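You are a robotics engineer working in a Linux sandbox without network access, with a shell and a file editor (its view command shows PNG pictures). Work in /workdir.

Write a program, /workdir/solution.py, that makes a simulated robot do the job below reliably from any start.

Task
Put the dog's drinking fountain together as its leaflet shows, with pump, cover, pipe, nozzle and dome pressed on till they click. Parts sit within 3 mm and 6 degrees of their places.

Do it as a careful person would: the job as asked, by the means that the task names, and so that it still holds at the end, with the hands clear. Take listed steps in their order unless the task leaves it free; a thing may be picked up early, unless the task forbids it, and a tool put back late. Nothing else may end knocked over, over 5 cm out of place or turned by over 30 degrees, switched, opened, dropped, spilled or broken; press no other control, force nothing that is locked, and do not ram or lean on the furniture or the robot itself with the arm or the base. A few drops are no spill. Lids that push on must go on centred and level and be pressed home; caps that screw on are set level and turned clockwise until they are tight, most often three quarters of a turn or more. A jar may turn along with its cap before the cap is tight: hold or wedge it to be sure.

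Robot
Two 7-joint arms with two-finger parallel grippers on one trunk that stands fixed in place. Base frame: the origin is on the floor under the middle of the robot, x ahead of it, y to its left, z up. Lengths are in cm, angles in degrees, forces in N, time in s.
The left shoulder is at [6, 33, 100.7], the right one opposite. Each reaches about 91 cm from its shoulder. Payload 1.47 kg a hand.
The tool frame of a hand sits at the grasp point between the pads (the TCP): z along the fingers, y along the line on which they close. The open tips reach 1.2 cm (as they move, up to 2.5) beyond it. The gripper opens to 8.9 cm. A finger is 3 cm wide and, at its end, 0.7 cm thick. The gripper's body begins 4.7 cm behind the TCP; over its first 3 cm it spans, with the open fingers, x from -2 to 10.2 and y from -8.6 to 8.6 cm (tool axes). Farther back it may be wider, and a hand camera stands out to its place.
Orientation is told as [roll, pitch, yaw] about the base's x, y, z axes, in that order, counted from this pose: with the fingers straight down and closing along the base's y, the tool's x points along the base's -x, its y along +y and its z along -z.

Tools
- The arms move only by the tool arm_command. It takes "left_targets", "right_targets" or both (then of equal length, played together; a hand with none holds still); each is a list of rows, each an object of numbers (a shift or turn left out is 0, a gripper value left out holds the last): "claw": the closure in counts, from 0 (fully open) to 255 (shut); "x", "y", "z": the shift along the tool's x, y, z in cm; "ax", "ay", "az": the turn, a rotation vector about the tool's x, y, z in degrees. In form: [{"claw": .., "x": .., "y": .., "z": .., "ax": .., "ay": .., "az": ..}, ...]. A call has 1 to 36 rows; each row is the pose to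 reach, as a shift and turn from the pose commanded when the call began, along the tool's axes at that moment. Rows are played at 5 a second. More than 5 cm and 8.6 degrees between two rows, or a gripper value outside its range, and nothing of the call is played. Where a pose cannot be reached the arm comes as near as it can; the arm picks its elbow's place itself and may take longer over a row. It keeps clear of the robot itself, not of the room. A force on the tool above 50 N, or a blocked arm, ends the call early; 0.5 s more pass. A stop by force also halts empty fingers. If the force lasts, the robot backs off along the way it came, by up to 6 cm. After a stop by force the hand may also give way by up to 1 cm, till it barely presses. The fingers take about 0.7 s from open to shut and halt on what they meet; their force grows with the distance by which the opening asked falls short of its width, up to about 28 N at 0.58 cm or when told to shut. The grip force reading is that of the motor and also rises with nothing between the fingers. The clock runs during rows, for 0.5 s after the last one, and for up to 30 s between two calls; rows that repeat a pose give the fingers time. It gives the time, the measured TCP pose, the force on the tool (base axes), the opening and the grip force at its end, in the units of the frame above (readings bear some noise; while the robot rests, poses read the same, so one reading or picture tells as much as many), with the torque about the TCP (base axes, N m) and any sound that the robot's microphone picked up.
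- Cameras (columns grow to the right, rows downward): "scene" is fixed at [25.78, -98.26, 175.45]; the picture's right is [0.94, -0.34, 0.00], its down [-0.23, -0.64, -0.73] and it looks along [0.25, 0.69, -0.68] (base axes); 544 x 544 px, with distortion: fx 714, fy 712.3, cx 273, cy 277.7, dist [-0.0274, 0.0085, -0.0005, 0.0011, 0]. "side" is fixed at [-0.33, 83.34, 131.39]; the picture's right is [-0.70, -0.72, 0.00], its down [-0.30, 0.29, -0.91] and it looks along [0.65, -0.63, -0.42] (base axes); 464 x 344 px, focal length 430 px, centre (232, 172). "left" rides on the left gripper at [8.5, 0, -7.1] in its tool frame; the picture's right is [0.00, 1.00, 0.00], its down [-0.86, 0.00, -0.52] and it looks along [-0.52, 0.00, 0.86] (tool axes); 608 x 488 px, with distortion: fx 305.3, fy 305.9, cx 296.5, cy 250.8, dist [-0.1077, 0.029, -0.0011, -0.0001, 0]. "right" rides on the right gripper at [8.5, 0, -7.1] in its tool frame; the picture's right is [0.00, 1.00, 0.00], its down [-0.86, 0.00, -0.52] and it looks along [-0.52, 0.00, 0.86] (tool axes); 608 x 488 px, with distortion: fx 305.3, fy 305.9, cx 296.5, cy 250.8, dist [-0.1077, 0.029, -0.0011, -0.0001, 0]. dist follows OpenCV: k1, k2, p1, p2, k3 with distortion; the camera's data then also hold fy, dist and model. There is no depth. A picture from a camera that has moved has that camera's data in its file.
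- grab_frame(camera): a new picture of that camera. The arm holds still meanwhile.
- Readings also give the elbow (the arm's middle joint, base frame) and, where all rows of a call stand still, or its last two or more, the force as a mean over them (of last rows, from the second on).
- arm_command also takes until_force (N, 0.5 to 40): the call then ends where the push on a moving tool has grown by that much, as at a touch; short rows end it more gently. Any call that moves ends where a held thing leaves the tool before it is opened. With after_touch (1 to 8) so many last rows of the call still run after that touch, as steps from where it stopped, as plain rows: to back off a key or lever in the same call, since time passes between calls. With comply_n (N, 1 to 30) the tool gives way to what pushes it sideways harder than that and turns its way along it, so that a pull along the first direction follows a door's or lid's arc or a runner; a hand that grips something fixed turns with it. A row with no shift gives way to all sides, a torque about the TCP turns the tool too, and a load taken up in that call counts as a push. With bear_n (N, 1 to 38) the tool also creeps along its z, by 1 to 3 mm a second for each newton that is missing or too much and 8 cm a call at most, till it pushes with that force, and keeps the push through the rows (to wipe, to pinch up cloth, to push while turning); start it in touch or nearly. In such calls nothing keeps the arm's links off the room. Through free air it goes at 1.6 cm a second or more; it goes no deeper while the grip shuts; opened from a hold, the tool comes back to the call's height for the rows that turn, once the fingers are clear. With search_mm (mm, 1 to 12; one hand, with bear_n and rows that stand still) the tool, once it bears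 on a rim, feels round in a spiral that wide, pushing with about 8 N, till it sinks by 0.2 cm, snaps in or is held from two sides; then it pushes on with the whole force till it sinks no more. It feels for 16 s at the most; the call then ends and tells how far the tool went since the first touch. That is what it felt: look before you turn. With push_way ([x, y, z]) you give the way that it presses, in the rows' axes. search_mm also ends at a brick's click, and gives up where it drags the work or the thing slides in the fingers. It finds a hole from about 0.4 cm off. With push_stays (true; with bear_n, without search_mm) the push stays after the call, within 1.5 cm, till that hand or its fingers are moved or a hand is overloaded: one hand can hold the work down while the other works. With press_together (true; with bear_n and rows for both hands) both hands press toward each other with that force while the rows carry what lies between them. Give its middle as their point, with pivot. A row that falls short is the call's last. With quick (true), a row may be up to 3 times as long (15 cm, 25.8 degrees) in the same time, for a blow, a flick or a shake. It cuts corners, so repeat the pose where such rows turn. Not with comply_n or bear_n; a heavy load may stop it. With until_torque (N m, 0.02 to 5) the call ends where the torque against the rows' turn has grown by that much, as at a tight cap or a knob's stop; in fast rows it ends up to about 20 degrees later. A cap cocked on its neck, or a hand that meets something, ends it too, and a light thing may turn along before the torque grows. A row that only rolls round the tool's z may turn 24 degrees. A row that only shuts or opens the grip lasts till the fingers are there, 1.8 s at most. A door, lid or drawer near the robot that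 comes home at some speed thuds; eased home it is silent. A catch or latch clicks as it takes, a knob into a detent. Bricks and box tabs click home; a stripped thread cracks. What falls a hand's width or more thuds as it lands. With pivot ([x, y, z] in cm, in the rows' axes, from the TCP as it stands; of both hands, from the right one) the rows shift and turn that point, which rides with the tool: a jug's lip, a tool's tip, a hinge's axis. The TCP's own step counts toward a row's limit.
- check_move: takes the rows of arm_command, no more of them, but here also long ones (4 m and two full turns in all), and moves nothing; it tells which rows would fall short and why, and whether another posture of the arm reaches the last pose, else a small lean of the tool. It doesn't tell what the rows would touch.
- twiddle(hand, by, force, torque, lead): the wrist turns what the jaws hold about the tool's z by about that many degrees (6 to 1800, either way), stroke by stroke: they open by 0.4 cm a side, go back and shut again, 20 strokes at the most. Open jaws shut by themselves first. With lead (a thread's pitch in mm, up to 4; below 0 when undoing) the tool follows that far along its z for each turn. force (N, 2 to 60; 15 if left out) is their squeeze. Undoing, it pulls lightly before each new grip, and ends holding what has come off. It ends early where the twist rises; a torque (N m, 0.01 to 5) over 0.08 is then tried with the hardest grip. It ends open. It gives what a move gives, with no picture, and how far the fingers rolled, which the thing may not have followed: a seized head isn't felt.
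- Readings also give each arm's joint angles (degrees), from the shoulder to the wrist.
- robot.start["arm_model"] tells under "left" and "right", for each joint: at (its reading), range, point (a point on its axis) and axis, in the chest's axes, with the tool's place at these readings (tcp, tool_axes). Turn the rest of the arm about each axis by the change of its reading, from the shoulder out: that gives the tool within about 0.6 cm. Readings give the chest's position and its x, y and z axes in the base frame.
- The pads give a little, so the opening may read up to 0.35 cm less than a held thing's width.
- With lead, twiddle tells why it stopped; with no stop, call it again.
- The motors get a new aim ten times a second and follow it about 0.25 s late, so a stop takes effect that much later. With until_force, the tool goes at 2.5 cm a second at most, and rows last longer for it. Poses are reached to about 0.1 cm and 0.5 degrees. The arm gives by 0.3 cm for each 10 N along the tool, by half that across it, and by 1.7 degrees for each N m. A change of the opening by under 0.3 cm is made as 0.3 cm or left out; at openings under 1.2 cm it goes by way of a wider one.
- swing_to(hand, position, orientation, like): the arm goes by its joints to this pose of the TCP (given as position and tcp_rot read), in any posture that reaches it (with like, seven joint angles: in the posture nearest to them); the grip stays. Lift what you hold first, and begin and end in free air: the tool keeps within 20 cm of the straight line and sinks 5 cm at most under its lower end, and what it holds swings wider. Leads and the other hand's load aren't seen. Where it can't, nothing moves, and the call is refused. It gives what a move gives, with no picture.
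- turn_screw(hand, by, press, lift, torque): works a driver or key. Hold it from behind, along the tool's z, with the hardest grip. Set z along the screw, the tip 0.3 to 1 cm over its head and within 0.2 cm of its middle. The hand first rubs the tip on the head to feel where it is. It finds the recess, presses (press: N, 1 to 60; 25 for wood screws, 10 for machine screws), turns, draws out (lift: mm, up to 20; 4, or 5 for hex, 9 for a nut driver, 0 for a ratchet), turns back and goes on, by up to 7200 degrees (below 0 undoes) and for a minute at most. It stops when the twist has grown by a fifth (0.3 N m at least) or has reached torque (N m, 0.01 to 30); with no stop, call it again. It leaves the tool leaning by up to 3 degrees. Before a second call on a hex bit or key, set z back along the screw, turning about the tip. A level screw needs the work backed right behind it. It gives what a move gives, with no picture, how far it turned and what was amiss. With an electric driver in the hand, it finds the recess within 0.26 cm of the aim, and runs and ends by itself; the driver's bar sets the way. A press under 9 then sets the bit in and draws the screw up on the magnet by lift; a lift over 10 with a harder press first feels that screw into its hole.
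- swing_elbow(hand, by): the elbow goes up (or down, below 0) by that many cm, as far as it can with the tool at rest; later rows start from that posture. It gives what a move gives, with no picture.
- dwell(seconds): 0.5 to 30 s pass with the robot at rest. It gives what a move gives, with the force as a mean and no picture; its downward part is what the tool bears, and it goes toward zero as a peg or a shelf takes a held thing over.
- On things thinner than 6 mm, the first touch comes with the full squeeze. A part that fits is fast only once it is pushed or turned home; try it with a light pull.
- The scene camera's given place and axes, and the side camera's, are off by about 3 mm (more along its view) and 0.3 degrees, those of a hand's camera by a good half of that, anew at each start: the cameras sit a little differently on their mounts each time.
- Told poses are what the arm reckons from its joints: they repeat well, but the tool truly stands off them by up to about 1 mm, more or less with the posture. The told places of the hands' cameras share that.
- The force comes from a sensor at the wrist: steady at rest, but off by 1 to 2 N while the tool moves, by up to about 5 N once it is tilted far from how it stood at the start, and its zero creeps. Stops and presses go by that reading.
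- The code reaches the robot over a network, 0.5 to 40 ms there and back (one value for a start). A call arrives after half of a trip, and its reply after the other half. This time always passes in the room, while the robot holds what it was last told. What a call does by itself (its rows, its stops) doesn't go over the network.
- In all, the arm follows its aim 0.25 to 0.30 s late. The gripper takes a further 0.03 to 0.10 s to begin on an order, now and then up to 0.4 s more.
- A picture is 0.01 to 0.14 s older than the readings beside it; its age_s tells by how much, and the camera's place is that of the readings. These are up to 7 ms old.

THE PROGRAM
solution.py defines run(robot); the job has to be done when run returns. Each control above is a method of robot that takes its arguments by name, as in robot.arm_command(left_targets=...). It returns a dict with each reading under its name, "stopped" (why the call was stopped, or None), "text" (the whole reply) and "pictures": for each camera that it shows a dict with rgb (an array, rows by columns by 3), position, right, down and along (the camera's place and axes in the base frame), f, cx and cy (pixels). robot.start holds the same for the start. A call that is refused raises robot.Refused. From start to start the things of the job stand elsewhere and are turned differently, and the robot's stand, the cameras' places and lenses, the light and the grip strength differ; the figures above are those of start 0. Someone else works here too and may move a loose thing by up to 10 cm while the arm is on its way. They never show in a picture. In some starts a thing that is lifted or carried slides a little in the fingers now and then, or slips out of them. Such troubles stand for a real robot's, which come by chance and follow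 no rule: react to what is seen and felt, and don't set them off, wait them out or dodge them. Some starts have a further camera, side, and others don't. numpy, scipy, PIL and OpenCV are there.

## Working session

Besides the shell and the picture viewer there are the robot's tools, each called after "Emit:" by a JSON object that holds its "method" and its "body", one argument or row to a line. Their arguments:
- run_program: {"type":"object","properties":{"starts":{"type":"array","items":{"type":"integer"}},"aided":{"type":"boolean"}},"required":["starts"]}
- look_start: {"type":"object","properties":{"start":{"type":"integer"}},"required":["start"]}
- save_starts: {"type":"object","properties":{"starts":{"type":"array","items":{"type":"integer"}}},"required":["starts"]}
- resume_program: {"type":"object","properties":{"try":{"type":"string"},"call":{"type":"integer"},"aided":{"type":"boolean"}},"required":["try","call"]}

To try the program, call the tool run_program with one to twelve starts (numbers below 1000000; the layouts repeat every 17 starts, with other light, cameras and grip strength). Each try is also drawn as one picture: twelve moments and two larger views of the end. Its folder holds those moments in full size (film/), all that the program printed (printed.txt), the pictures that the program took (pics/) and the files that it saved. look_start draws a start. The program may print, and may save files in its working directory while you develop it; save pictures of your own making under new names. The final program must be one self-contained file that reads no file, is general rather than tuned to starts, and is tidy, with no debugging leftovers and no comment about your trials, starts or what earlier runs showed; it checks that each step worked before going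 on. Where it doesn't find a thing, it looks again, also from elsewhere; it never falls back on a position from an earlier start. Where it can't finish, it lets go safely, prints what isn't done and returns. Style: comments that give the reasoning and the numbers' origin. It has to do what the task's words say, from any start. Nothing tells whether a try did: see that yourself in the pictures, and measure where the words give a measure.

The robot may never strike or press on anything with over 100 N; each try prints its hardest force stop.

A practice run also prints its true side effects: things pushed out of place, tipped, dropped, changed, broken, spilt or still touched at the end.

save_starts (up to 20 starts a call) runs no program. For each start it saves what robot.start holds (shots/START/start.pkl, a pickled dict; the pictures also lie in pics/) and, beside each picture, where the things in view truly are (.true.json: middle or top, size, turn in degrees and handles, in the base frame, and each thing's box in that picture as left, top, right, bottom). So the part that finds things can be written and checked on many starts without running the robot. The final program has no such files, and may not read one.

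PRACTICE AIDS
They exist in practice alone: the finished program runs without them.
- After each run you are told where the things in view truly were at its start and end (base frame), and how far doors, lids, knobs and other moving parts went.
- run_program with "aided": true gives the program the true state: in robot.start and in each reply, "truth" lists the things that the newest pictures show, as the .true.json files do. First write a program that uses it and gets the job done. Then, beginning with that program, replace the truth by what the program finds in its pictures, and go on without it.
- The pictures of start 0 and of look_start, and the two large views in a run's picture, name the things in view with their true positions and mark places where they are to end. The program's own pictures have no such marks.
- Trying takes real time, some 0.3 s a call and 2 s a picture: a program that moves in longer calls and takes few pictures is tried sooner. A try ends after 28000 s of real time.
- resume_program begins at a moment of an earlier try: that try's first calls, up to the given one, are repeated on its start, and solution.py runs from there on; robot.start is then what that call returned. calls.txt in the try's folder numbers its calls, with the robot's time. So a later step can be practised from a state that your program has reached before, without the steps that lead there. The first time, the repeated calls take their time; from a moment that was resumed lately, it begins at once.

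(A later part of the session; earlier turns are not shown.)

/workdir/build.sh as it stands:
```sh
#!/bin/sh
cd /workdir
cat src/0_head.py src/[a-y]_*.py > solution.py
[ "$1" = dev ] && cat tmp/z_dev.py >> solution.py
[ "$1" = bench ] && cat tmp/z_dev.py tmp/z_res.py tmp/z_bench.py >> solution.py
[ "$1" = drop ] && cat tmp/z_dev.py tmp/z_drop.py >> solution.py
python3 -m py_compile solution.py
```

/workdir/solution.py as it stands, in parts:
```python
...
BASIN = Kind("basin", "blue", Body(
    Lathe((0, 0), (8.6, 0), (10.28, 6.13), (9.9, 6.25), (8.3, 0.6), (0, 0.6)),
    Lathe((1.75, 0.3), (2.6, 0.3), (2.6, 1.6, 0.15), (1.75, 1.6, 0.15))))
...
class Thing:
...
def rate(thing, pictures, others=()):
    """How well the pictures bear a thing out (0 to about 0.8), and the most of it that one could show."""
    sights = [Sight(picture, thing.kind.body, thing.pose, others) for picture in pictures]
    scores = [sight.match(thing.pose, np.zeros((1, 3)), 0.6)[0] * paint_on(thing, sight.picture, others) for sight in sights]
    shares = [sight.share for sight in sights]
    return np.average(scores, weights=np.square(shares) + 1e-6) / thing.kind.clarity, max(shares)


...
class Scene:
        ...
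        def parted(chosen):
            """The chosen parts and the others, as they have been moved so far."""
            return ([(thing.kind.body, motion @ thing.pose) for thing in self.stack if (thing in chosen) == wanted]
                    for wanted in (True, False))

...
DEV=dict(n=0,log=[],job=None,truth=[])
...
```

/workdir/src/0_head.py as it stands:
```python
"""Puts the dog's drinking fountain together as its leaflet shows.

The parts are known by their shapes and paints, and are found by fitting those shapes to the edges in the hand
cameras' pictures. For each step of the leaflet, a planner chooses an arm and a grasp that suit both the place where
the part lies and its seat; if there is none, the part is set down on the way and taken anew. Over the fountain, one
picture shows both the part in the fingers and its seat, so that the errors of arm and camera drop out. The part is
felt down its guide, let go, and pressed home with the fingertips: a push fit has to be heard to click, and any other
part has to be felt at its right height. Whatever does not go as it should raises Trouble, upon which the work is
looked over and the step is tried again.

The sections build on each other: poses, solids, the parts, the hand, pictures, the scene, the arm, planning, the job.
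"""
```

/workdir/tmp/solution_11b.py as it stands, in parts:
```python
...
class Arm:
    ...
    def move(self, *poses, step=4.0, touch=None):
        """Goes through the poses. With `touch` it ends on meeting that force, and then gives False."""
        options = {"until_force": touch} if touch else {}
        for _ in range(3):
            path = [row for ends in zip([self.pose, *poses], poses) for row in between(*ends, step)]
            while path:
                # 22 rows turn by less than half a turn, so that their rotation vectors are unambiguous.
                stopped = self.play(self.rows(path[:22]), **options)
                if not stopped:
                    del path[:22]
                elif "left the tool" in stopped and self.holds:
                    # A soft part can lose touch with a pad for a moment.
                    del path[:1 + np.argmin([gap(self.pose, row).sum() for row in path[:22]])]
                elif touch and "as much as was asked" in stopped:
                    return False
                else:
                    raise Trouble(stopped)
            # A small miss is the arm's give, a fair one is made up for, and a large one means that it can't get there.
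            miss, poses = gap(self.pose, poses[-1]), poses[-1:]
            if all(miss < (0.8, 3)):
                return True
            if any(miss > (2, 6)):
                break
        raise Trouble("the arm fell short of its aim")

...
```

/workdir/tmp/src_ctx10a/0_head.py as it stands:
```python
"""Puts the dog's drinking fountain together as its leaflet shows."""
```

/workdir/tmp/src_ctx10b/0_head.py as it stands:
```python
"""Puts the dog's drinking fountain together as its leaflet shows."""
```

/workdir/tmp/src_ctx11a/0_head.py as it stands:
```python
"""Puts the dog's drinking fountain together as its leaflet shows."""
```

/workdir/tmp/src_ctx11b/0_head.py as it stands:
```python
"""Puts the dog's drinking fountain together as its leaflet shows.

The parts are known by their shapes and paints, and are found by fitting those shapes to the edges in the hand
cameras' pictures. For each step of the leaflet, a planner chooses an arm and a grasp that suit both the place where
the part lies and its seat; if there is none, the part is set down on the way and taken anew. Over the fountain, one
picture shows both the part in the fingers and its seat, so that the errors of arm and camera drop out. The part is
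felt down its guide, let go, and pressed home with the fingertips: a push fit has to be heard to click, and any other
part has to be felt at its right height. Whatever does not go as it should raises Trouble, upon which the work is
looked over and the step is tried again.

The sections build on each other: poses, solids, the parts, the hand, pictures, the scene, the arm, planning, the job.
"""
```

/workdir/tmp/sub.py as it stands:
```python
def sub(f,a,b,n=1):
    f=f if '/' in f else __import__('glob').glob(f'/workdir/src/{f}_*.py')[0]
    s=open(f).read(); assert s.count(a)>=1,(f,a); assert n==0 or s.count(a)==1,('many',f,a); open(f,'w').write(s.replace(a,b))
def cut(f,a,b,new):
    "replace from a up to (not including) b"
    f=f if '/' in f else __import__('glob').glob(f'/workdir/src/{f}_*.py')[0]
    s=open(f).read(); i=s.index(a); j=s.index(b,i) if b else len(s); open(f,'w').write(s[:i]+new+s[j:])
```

Emit:
{"method": "resume_program", "body": {
  "try": "029_start155",
  "call": 474,
  "aided": true
}}

```text
start 155: the program ran to its end; ended at 956 s after 156 calls; force stops 0; side effects: none; picture: runs/032_start155/film.png
truly, at the start (base frame, cm): fountain basin middle [70.6, 6.5, 77.1], turned -9.0 degrees; impeller middle [53.9, 6.0, 75.3], turned -154.0 degrees; foam sleeve middle [50.9, -21.2, 75.7], turned 32.0 degrees; slotted tower middle [84.2, 28.8, 78.0], turned -155.0 degrees; filter holder middle [68.0, 46.9, 75.5], turned 157.0 degrees; charcoal filter middle [61.4, -13.7, 74.9], turned 97.0 degrees; charcoal filter middle [59.2, -37.7, 74.9], turned -101.0 degrees; steel drinking plate middle [76.1, -14.5, 75.2], turned 74.0 degrees; pump middle [79.6, -30.0, 75.6], turned 47.0 degrees; pump cover middle [48.4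, -4.3, 75.6], turned 135.0 degrees; riser pipe middle [49.4, 30.2, 79.1], turned -83.0 degrees; nozzle middle [62.2, 26.6, 75.3], turned 169.0 degrees; splash dome middle [61.9, 34.5, 75.0], turned 161.0 degrees; peg stand middle [49.4, 30.2, 75.9], turned -83.0 degrees
truly, at the end (base frame, cm): fountain basin middle [70.6, 6.5, 77.1], turned -9.0 degrees; slotted tower middle [70.6, 6.5, 78.6], turned -169.0 degrees; filter holder middle [70.6, 6.5, 83.3], turned 137.0 degrees; steel drinking plate middle [70.7, 6.5, 85.2], turned 86.0 degrees; riser pipe middle [70.6, 6.5, 83.5], turned -95.0 degrees; nozzle middle [70.6, 6.5, 88.2], turned 95.0 degrees; splash dome middle [70.6, 6.5, 89.9], turned 151.0 degrees; peg stand middle [49.4, 30.2, 75.9], turned -83.0 degrees
The nozzle: it does not sit in its place; its top is +0.8 cm off.
The nozzle: it has to be taken in another way.
The check: nozzle[-0.   0.   0.1]/1 clicks 4
The check: nozzle[-0.  0.  0.]/0 dome[0.  0.  0.1]/0 clicks 5
{'arm_command': 1081.2, 'swing_to': 10.2, 'check_move': 15.2, 'grab_frame': 18.7} real 1155 cpu 31 mounts [array([ 0.03, -0.13, -0.05]), array([0.03, 0.02, 0.19])] level 74.0
```

```bash
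cd /workdir; ./build.sh; cat > tmp/m2.py <<'EOF'
import sys,cv2,numpy as np,glob,os,json
ims=[]
for spec in sys.argv[1:]:
    run,a,b=spec.split(':'); F=sorted([f for f in glob.glob(f'/workdir/runs/{run}/pics/*.png') if not os.path.basename(f).startswith('000')],key=lambda f:int(os.path.basename(f).split('_')[0]))
    for k in range(int(a),int(b)):
        im=cv2.resize(cv2.imread(F[k]),None,fx=.42,fy=.42,interpolation=cv2.INTER_AREA); cv2.putText(im,f'{run[-3:]} {k} {os.path.basename(F[k])[:5]}',(3,14),0,.5,(0,0,255),1); ims.append(im)
while len(ims)%6: ims.append(ims[0]*0)
cv2.imwrite('/workdir/tmp/o.png',np.vstack([np.hstack(ims[i:i+6]) for i in range(0,len(ims),6)]))
EOF
python3 tmp/m2.py 029_start161:22:34 029_start160:22:34 029_start162:38:50
```

```text
(no output)
```

View /workdir/tmp/o.png

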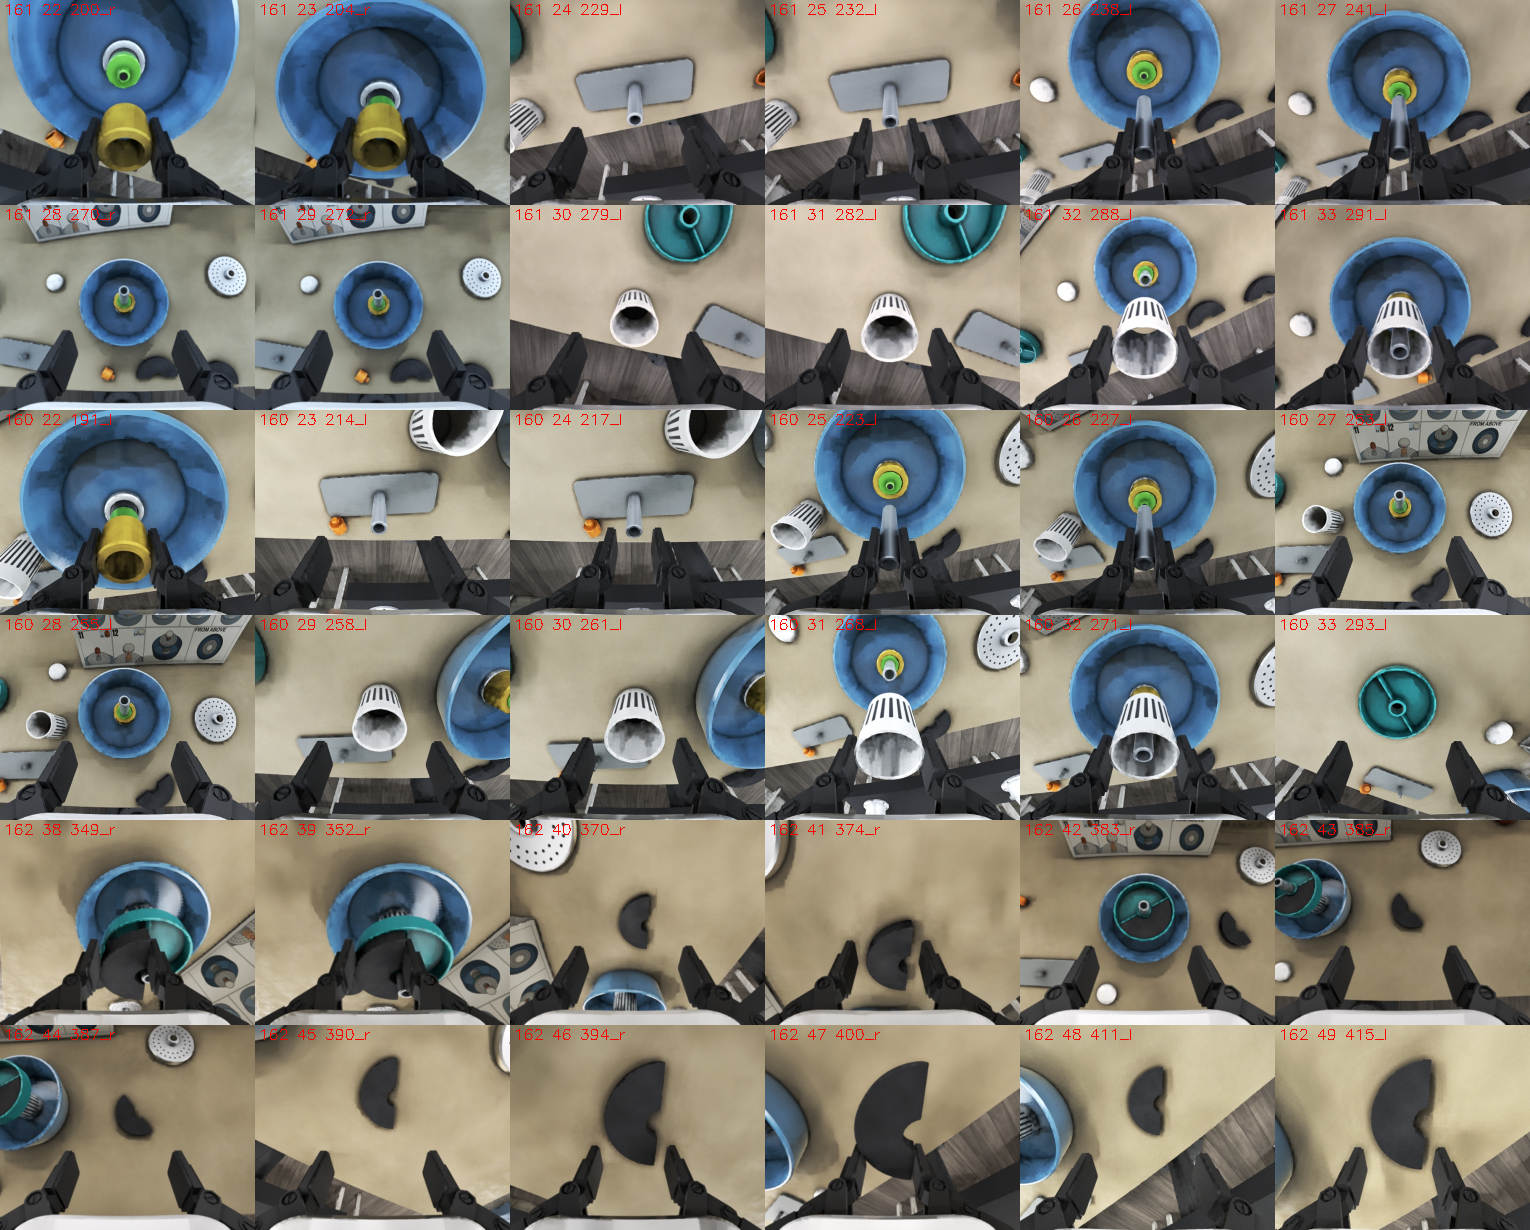

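```bash
cd /workdir; for s in 157 160; do awk '{print $1, $4}' runs/029_start$s/calls.txt | awk '$2=="check_move"{if(p)n++; else n=1; p=1; last=$1; next} {if(p&&n>1)print "start '$s'", last, n; p=0}'; done; grep -h -B6 -A3 "no way to put it down" runs/02[5-8]_*/log.txt | cut -c1-170 | head -70; python3 tmp/m2.py 029_start157:56:74 029_start160:50:68
```

```text
start 157 369 6
start 160 374 8
   lower free=True off[-0.07  0.01 -0.04] q[ 135.  -35. -153.  104.  -21.   46.  150.]
 pic48 right t526 [ 58.73 -53.83  78.59] tilt0 az-158 w6.27
  confirm charcoal filter True 0.76 [ 55.96 -55.13  74.83] lean0 e[ 0.06 -0.13 -0.07] a0.0 y-0.1
   lower free=True off[ 0.07 -0.01  0.02] q[ 137.  -37. -156.  104.  -20.   43.  150.]
   grip 4.4 -> 4.74 18.9N F[ 0.2 -0.5  0. ]
  !! cannot reach right [65.38  1.57 85.77] tilt0 az-0
The charcoal filter: there is no way to put it down as it is held.
 pic49 right t537 [ 55.75 -22.59  84.61] tilt0 az15 w4.54
  hold 0.86 d[0.06 0.03 0.02] r[-0.7  -0.18  4.98] e[0. 0. 0.] a0.6 y0.3
   lower free=True off[ 0.05 -0.05 -0.03] q[ 137.  -41. -122.  117.  -47.   48.   23.]
--
   lower free=True off[ 0.02 -0.05  0.05] q[ 36.  34. -30. 107.  23.  46.  64.]
 pic91 right t873 [ 61.   -24.61  78.72] tilt0 az-70 w6.24
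  confirm charcoal filter True 0.83 [ 60.02 -21.52  74.87] lean0 e[ 0.02  0.08 -0.03] a0.0 y-0.4
   lower free=True off[0.02 0.06 0.01] q[ 35.  36. -29. 107.  24.  44.  63.]
   grip 4.4 -> 4.84 16.2N F[-0.6 -0.6 -1.3]
  !! cannot reach right [62.11  2.83 85.79] tilt0 az120
The charcoal filter: there is no way to put it down as it is held.
 pic92 right t882 [53.22 -8.12 84.62] tilt0 az30 w4.84
  hold 0.85 d[-0.09 -0.01 -0.05] r[-0.06 -0.01  0.16] e[-0.09 -0.1   0.04] a0.2 y-0.2
   lower free=True off[-0.02  0.07 -0.07] q[ 39.  28. -11. 113.   8.  39.  -8.]
--
   lower free=True off[-0.01  0.02  0.06] q[-17.  34.  36. 109. -27.  46. 104.]
 pic68 right t696 [ 58.75 -18.44  78.7 ] tilt0 az-70 w6.28
  confirm charcoal filter True 0.76 [ 59.94 -21.34  74.84] lean0 e[ 0.04  0.16 -0.06] a0.0 y-0.3
   lower free=True off[ 0.04  0.1  -0.01] q[-16.  36.  34. 109. -29.  44. 105.]
   grip 4.4 -> 4.68 17.9N F[ 0.2 -0.2 -0.2]
  !! cannot reach right [65.54 -2.34 85.78] tilt0 az120
The charcoal filter: there is no way to put it down as it is held.
 pic69 right t704 [ 47.95 -10.67  84.62] tilt0 az30 w4.68
  hold 0.71 d[ 0.06 -0.03  0.07] r[ 0.33 -1.03  0.34] e[-0.15 -0.05 -0.06] a0.9 y1.5
   lower free=True off[-0.06  0.04 -0.03] q[-27.  32.  55. 126. -42.  41.  27.]
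--
   lower free=True off[ 0.06  0.04 -0.03] q[ 124.  -45. -120.  111.  -50.   54.   13.]
 pic69 right t784 [ 58.91 -35.86  78.62] tilt0 az16 w6.27
  confirm charcoal filter True 0.80 [ 61.83 -35.17  74.85] lean0 e[-0.07  0.03 -0.05] a0.0 y-0.1
   lower free=True off[-0.04  0.    0.04] q[ 125.  -47. -122.  111.  -51.   52.   14.]
   grip 4.4 -> 4.75 18.9N F[0.4 0.8 0.2]
  !! cannot reach right [59.73  3.85 85.83] tilt0 az-30
The charcoal filter: there is no way to put it down as it is held.
  DROPPED charcoal filter at [ 55.26 -31.39  81.81]
The charcoal filter: slipped (test).
  UNWIND right [-34. -33.   1. 128.   0.  84.  -3.]
--
 pic36 left t493 [49.22 -9.42 79.89] tilt60 az-55 w3.68
  confirm impeller True 1.08 [ 49.94 -10.4   75.28] lean180 ?
   lower free=True off[ 0.03 -0.02 -0.04] q[ 170.  -66. -127.  129.   -4.  -42.  -57.]
   grip 1.4 -> 2.2 27.5N F[0.1 0.5 0.9]
  UNWIND right [-33. -32.   0. 128.   0.  85.  -3.]
  !! cannot reach left [50.75 -4.14 76.38] tilt30 az-90
The impeller: there is no way to put it down as it is held.
  !! cannot reach left [ 50.18 -12.92  76.38] tilt30 az-120
  !! cannot reach left [49.93 -3.92 76.38] tilt30 az-120
 pic37 left t506 [58.72 10.93 84.69] tilt30 az60 w2.2
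--
   lower free=True off[-0.03 -0.02  0.01] q[ 132.  -27. -121.  128.  -35.   43.  110.]
 pic87 left t927 [51.43 24.92 79.98] tilt0 az75 w4.11
  confirm nozzle True 0.84 [51.53 24.98 75.3 ] lean90 e[ 0.03 -0.22 -0.1 ] a89.8
   lower free=True off[-0.02 -0.03 -0.05] q[ 136.  -31. -126.  128.  -40.   40.  113.]
   grip 1.8 -> 2.6 27.7N F[ 0.5  0.8 -0.3]
  !! cannot reach left [ 51.12 -10.67  77.25] tilt0 az-30
The nozzle: there is no way to put it down as it is held.
 pic88 left t936 [60.17  0.02 84.9 ] tilt0 az-30 w2.6
  hold 0.88 d[ 0.09 -0.08  0.05] r[-0.  0. -0.] e[-0.17  0.07 -0.1 ] a88.9
   lower free=True off[-0.03  0.06  0.04] q[ 172.  -63. -120.   81.  -56.   68.   29.]Traceback (most recent call last):
  File "/workdir/tmp/m2.py", line 6, in <module>
    im=cv2.resize(cv2.imread(F[k]),None,fx=.42,fy=.42,interpolation=cv2.INTER_AREA); cv2.putText(im,f'{run[-3:]} {k} {os.path.basename(F[k])[:5]}',(3,14),0,.5,(0,0,255),1); ims.append(im)
                             ~^^^
IndexError: list index out of range
```

View /workdir/tmp/o.png

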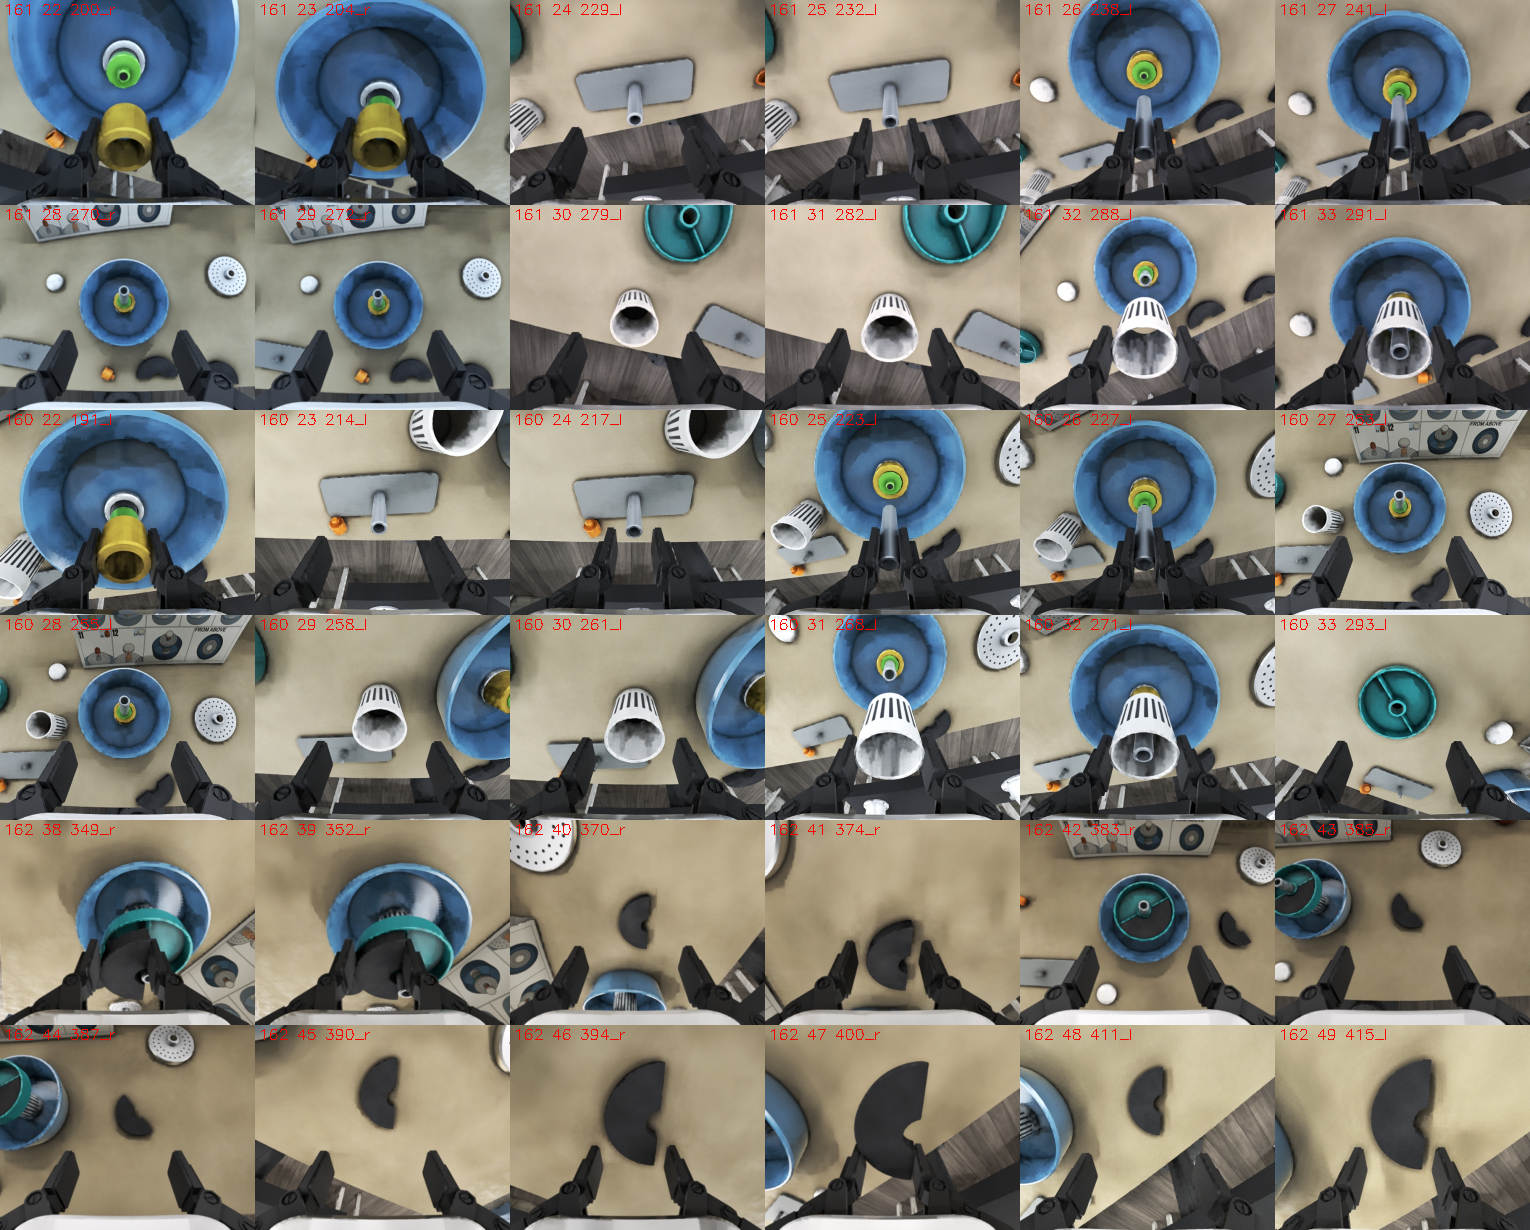

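```bash
cd /workdir; cat > tmp/ed.py <<'EOF'
from sub import *
sub('e','''                elif "left the tool" in stopped and self.holds:
                    # A soft part can lose touch with a pad for a moment.
''','''                elif "left the tool" in stopped and (self.pinches or not self.load):
                    # A soft part can lose touch with a pad for a moment, and one that was only pressed on isn't lost.
''')
EOF
(cd tmp; python3 ed.py); ./build.sh; awk 'length>125' src/*.py; rm -rf tmp/src_ctx11c; cp -r src tmp/src_ctx11c; cp solution.py tmp/solution_11c.py; diff tmp/solution_11b.py solution.py; tail -18 solution.py
```

```text
946a947,951
>         def parted(chosen):
>             """The chosen parts and the others, as they have been moved so far."""
>             return ([(thing.kind.body, motion @ thing.pose) for thing in self.stack if (thing in chosen) == wanted]
>                     for wanted in (True, False))
> 
951,954c956,958
<             motion = refine([(BASIN.body, motion @ basin.pose)], pictures, [0.5, 0.5, 0, 0, 0, 0],
<                             [(thing.kind.body, motion @ thing.pose) for thing in self.stack[1:]]) @ motion
<             basin.score, share = rate(Thing(BASIN, motion @ basin.pose), pictures,
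<                                       [(thing.kind.body, motion @ thing.pose) for thing in self.stack[1:]])
---
>             bodies, others = parted([basin])
>             motion = refine(bodies, pictures, [0.5, 0.5, 0, 0, 0, 0], others) @ motion
>             basin.score = rate(Thing(BASIN, motion @ basin.pose), pictures, list(parted([basin]))[1])[0]
962,963c966,971
<         motion = refine([(thing.kind.body, motion @ thing.pose) for thing in guides], pictures, [0.1, 0.1, 0, 0, 0, 0],
<                         [(thing.kind.body, motion @ thing.pose) for thing in self.stack if thing not in guides]) @ motion
---
>         # Where little of the basin is in view, one edge of its rim can pass for the other, 0.4 cm off.
>         bodies, others = parted([basin, *guides])
>         motion = align(bodies, pictures, lattice(1.0, 0.08, X, Y), others) @ motion
>         # The height is known by touch. It only gets some play here so that a shallow view's error doesn't go sideways.
>         bodies, others = parted(guides)
>         motion = refine(bodies, pictures, [0.1, 0.1, 0.04, 0, 0, 0], others) @ motion
965c973
<             thing.pose = motion @ thing.pose
---
>             thing.pose = shift(*motion[:2, 3], 0) @ thing.pose
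967a976,982
>     def is_aslant(self, thing, picture):
>         """Whether a part on the fountain fits a picture best when it leans."""
>         seat, thing.perched = thing.pose, True
>         self.confirm(thing, picture)
>         lean, thing.pose, thing.perched = lean_of(thing), seat, False
>         return lean > 10
> 
1211,1212c1226,1227
<                 elif "left the tool" in stopped and self.holds:
<                     # A soft part can lose touch with a pad for a moment.
---
>                 elif "left the tool" in stopped and (self.pinches or not self.load):
>                     # A soft part can lose touch with a pad for a moment, and one that was only pressed on isn't lost.
1646a1662,1665
>     def view_of(self, place):
>         """A picture with a place near its middle, from high enough to show the whole fountain."""
>         return self.view(np.clip(place[0] - 6, 44, 74), place[1], 34)
> 
1711c1730
<             picture = self.view(np.clip(spot[0] - 6, 44, 74), spot[1], 34)
---
>             picture = self.view_of(spot)
1860c1879,1880
<         if self.link.clicks > clicks or arm.pose[2, 3] - tool[2, 3] < max(stop + 0.25, kind.entry - 0.5, 0.7 * kind.entry):
---
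>         # On the rim of its guide it would stand at `entry`, and heights are known to about 0.3 cm.
>         if self.link.clicks > clicks or arm.pose[2, 3] - tool[2, 3] < max(stop + 0.25, kind.entry - 0.5, 0.6 * kind.entry):
1896c1916,1920
<         if kind.clicks and self.unclicked() <= 0 or -0.35 - kind.give <= height < 0.3:
---
>         if kind.clicks and self.unclicked() <= 0:
>             return
>         is_there = height >= -0.35 - kind.give
>         # The fingertips slide down a push fit that is wedged aslant, so one that hasn't clicked is also looked at.
>         if is_there and height < 0.3 and not (kind.clicks and self.scene.is_aslant(thing, self.view_of(thing.middle))):
1899,1901c1923,1925
<         if height > 0:
<             self.scene.loose.insert(0, Thing(kind, raised(thing.pose, height), perched=True))
<         raise Trouble(f"its top is {height:+.1f} cm off")
---
>         if is_there:
>             self.scene.loose.insert(0, Thing(kind, raised(thing.pose, max(height, 0.3)), perched=True))
>         raise Trouble(f"it does not sit in its place; its top is {height:+.1f} cm off")
            except Trouble as trouble:
                print(f"In leaving: {trouble}.")


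def run(robot):
    job = Job(robot)
    try:
        job.survey()
        for step in range(len(ORDER)):
            job.assemble(step)
        if job.unclicked() > 0:
            raise Trouble("not every push fit has been heard to click")
        print("The fountain is put together.")
    except Trouble as trouble:
        left = ", ".join(kind.name for kind in ORDER[len(job.scene.stack[1:]):])
        print(f"Not done: {trouble}. Still to be put on: {left or 'nothing'}.")
    finally:
        job.leave()
```

```bash
cd /workdir; cat > tmp/ed.py <<'EOF'
from sub import *
sub('d','''            basin.score = rate(Thing(BASIN, motion @ basin.pose), pictures, list(parted([basin]))[1])[0]
''','''            _, others = parted([basin])
            basin.score, _ = rate(Thing(BASIN, motion @ basin.pose), pictures, others)
''')
EOF
(cd tmp; python3 ed.py); ./build.sh; python3 tmp/t90.py | grep True; rm -rf tmp/src_ctx11c; cp -r src tmp/src_ctx11c; cp solution.py tmp/solution_11c.py; grep -c "DEV\|pickle" solution.py
```

```text
True 0.4724181075569344 [70.33  6.7  74.  ]
True 0.4424178313346453 [70.32  6.57 74.  ]
0
```

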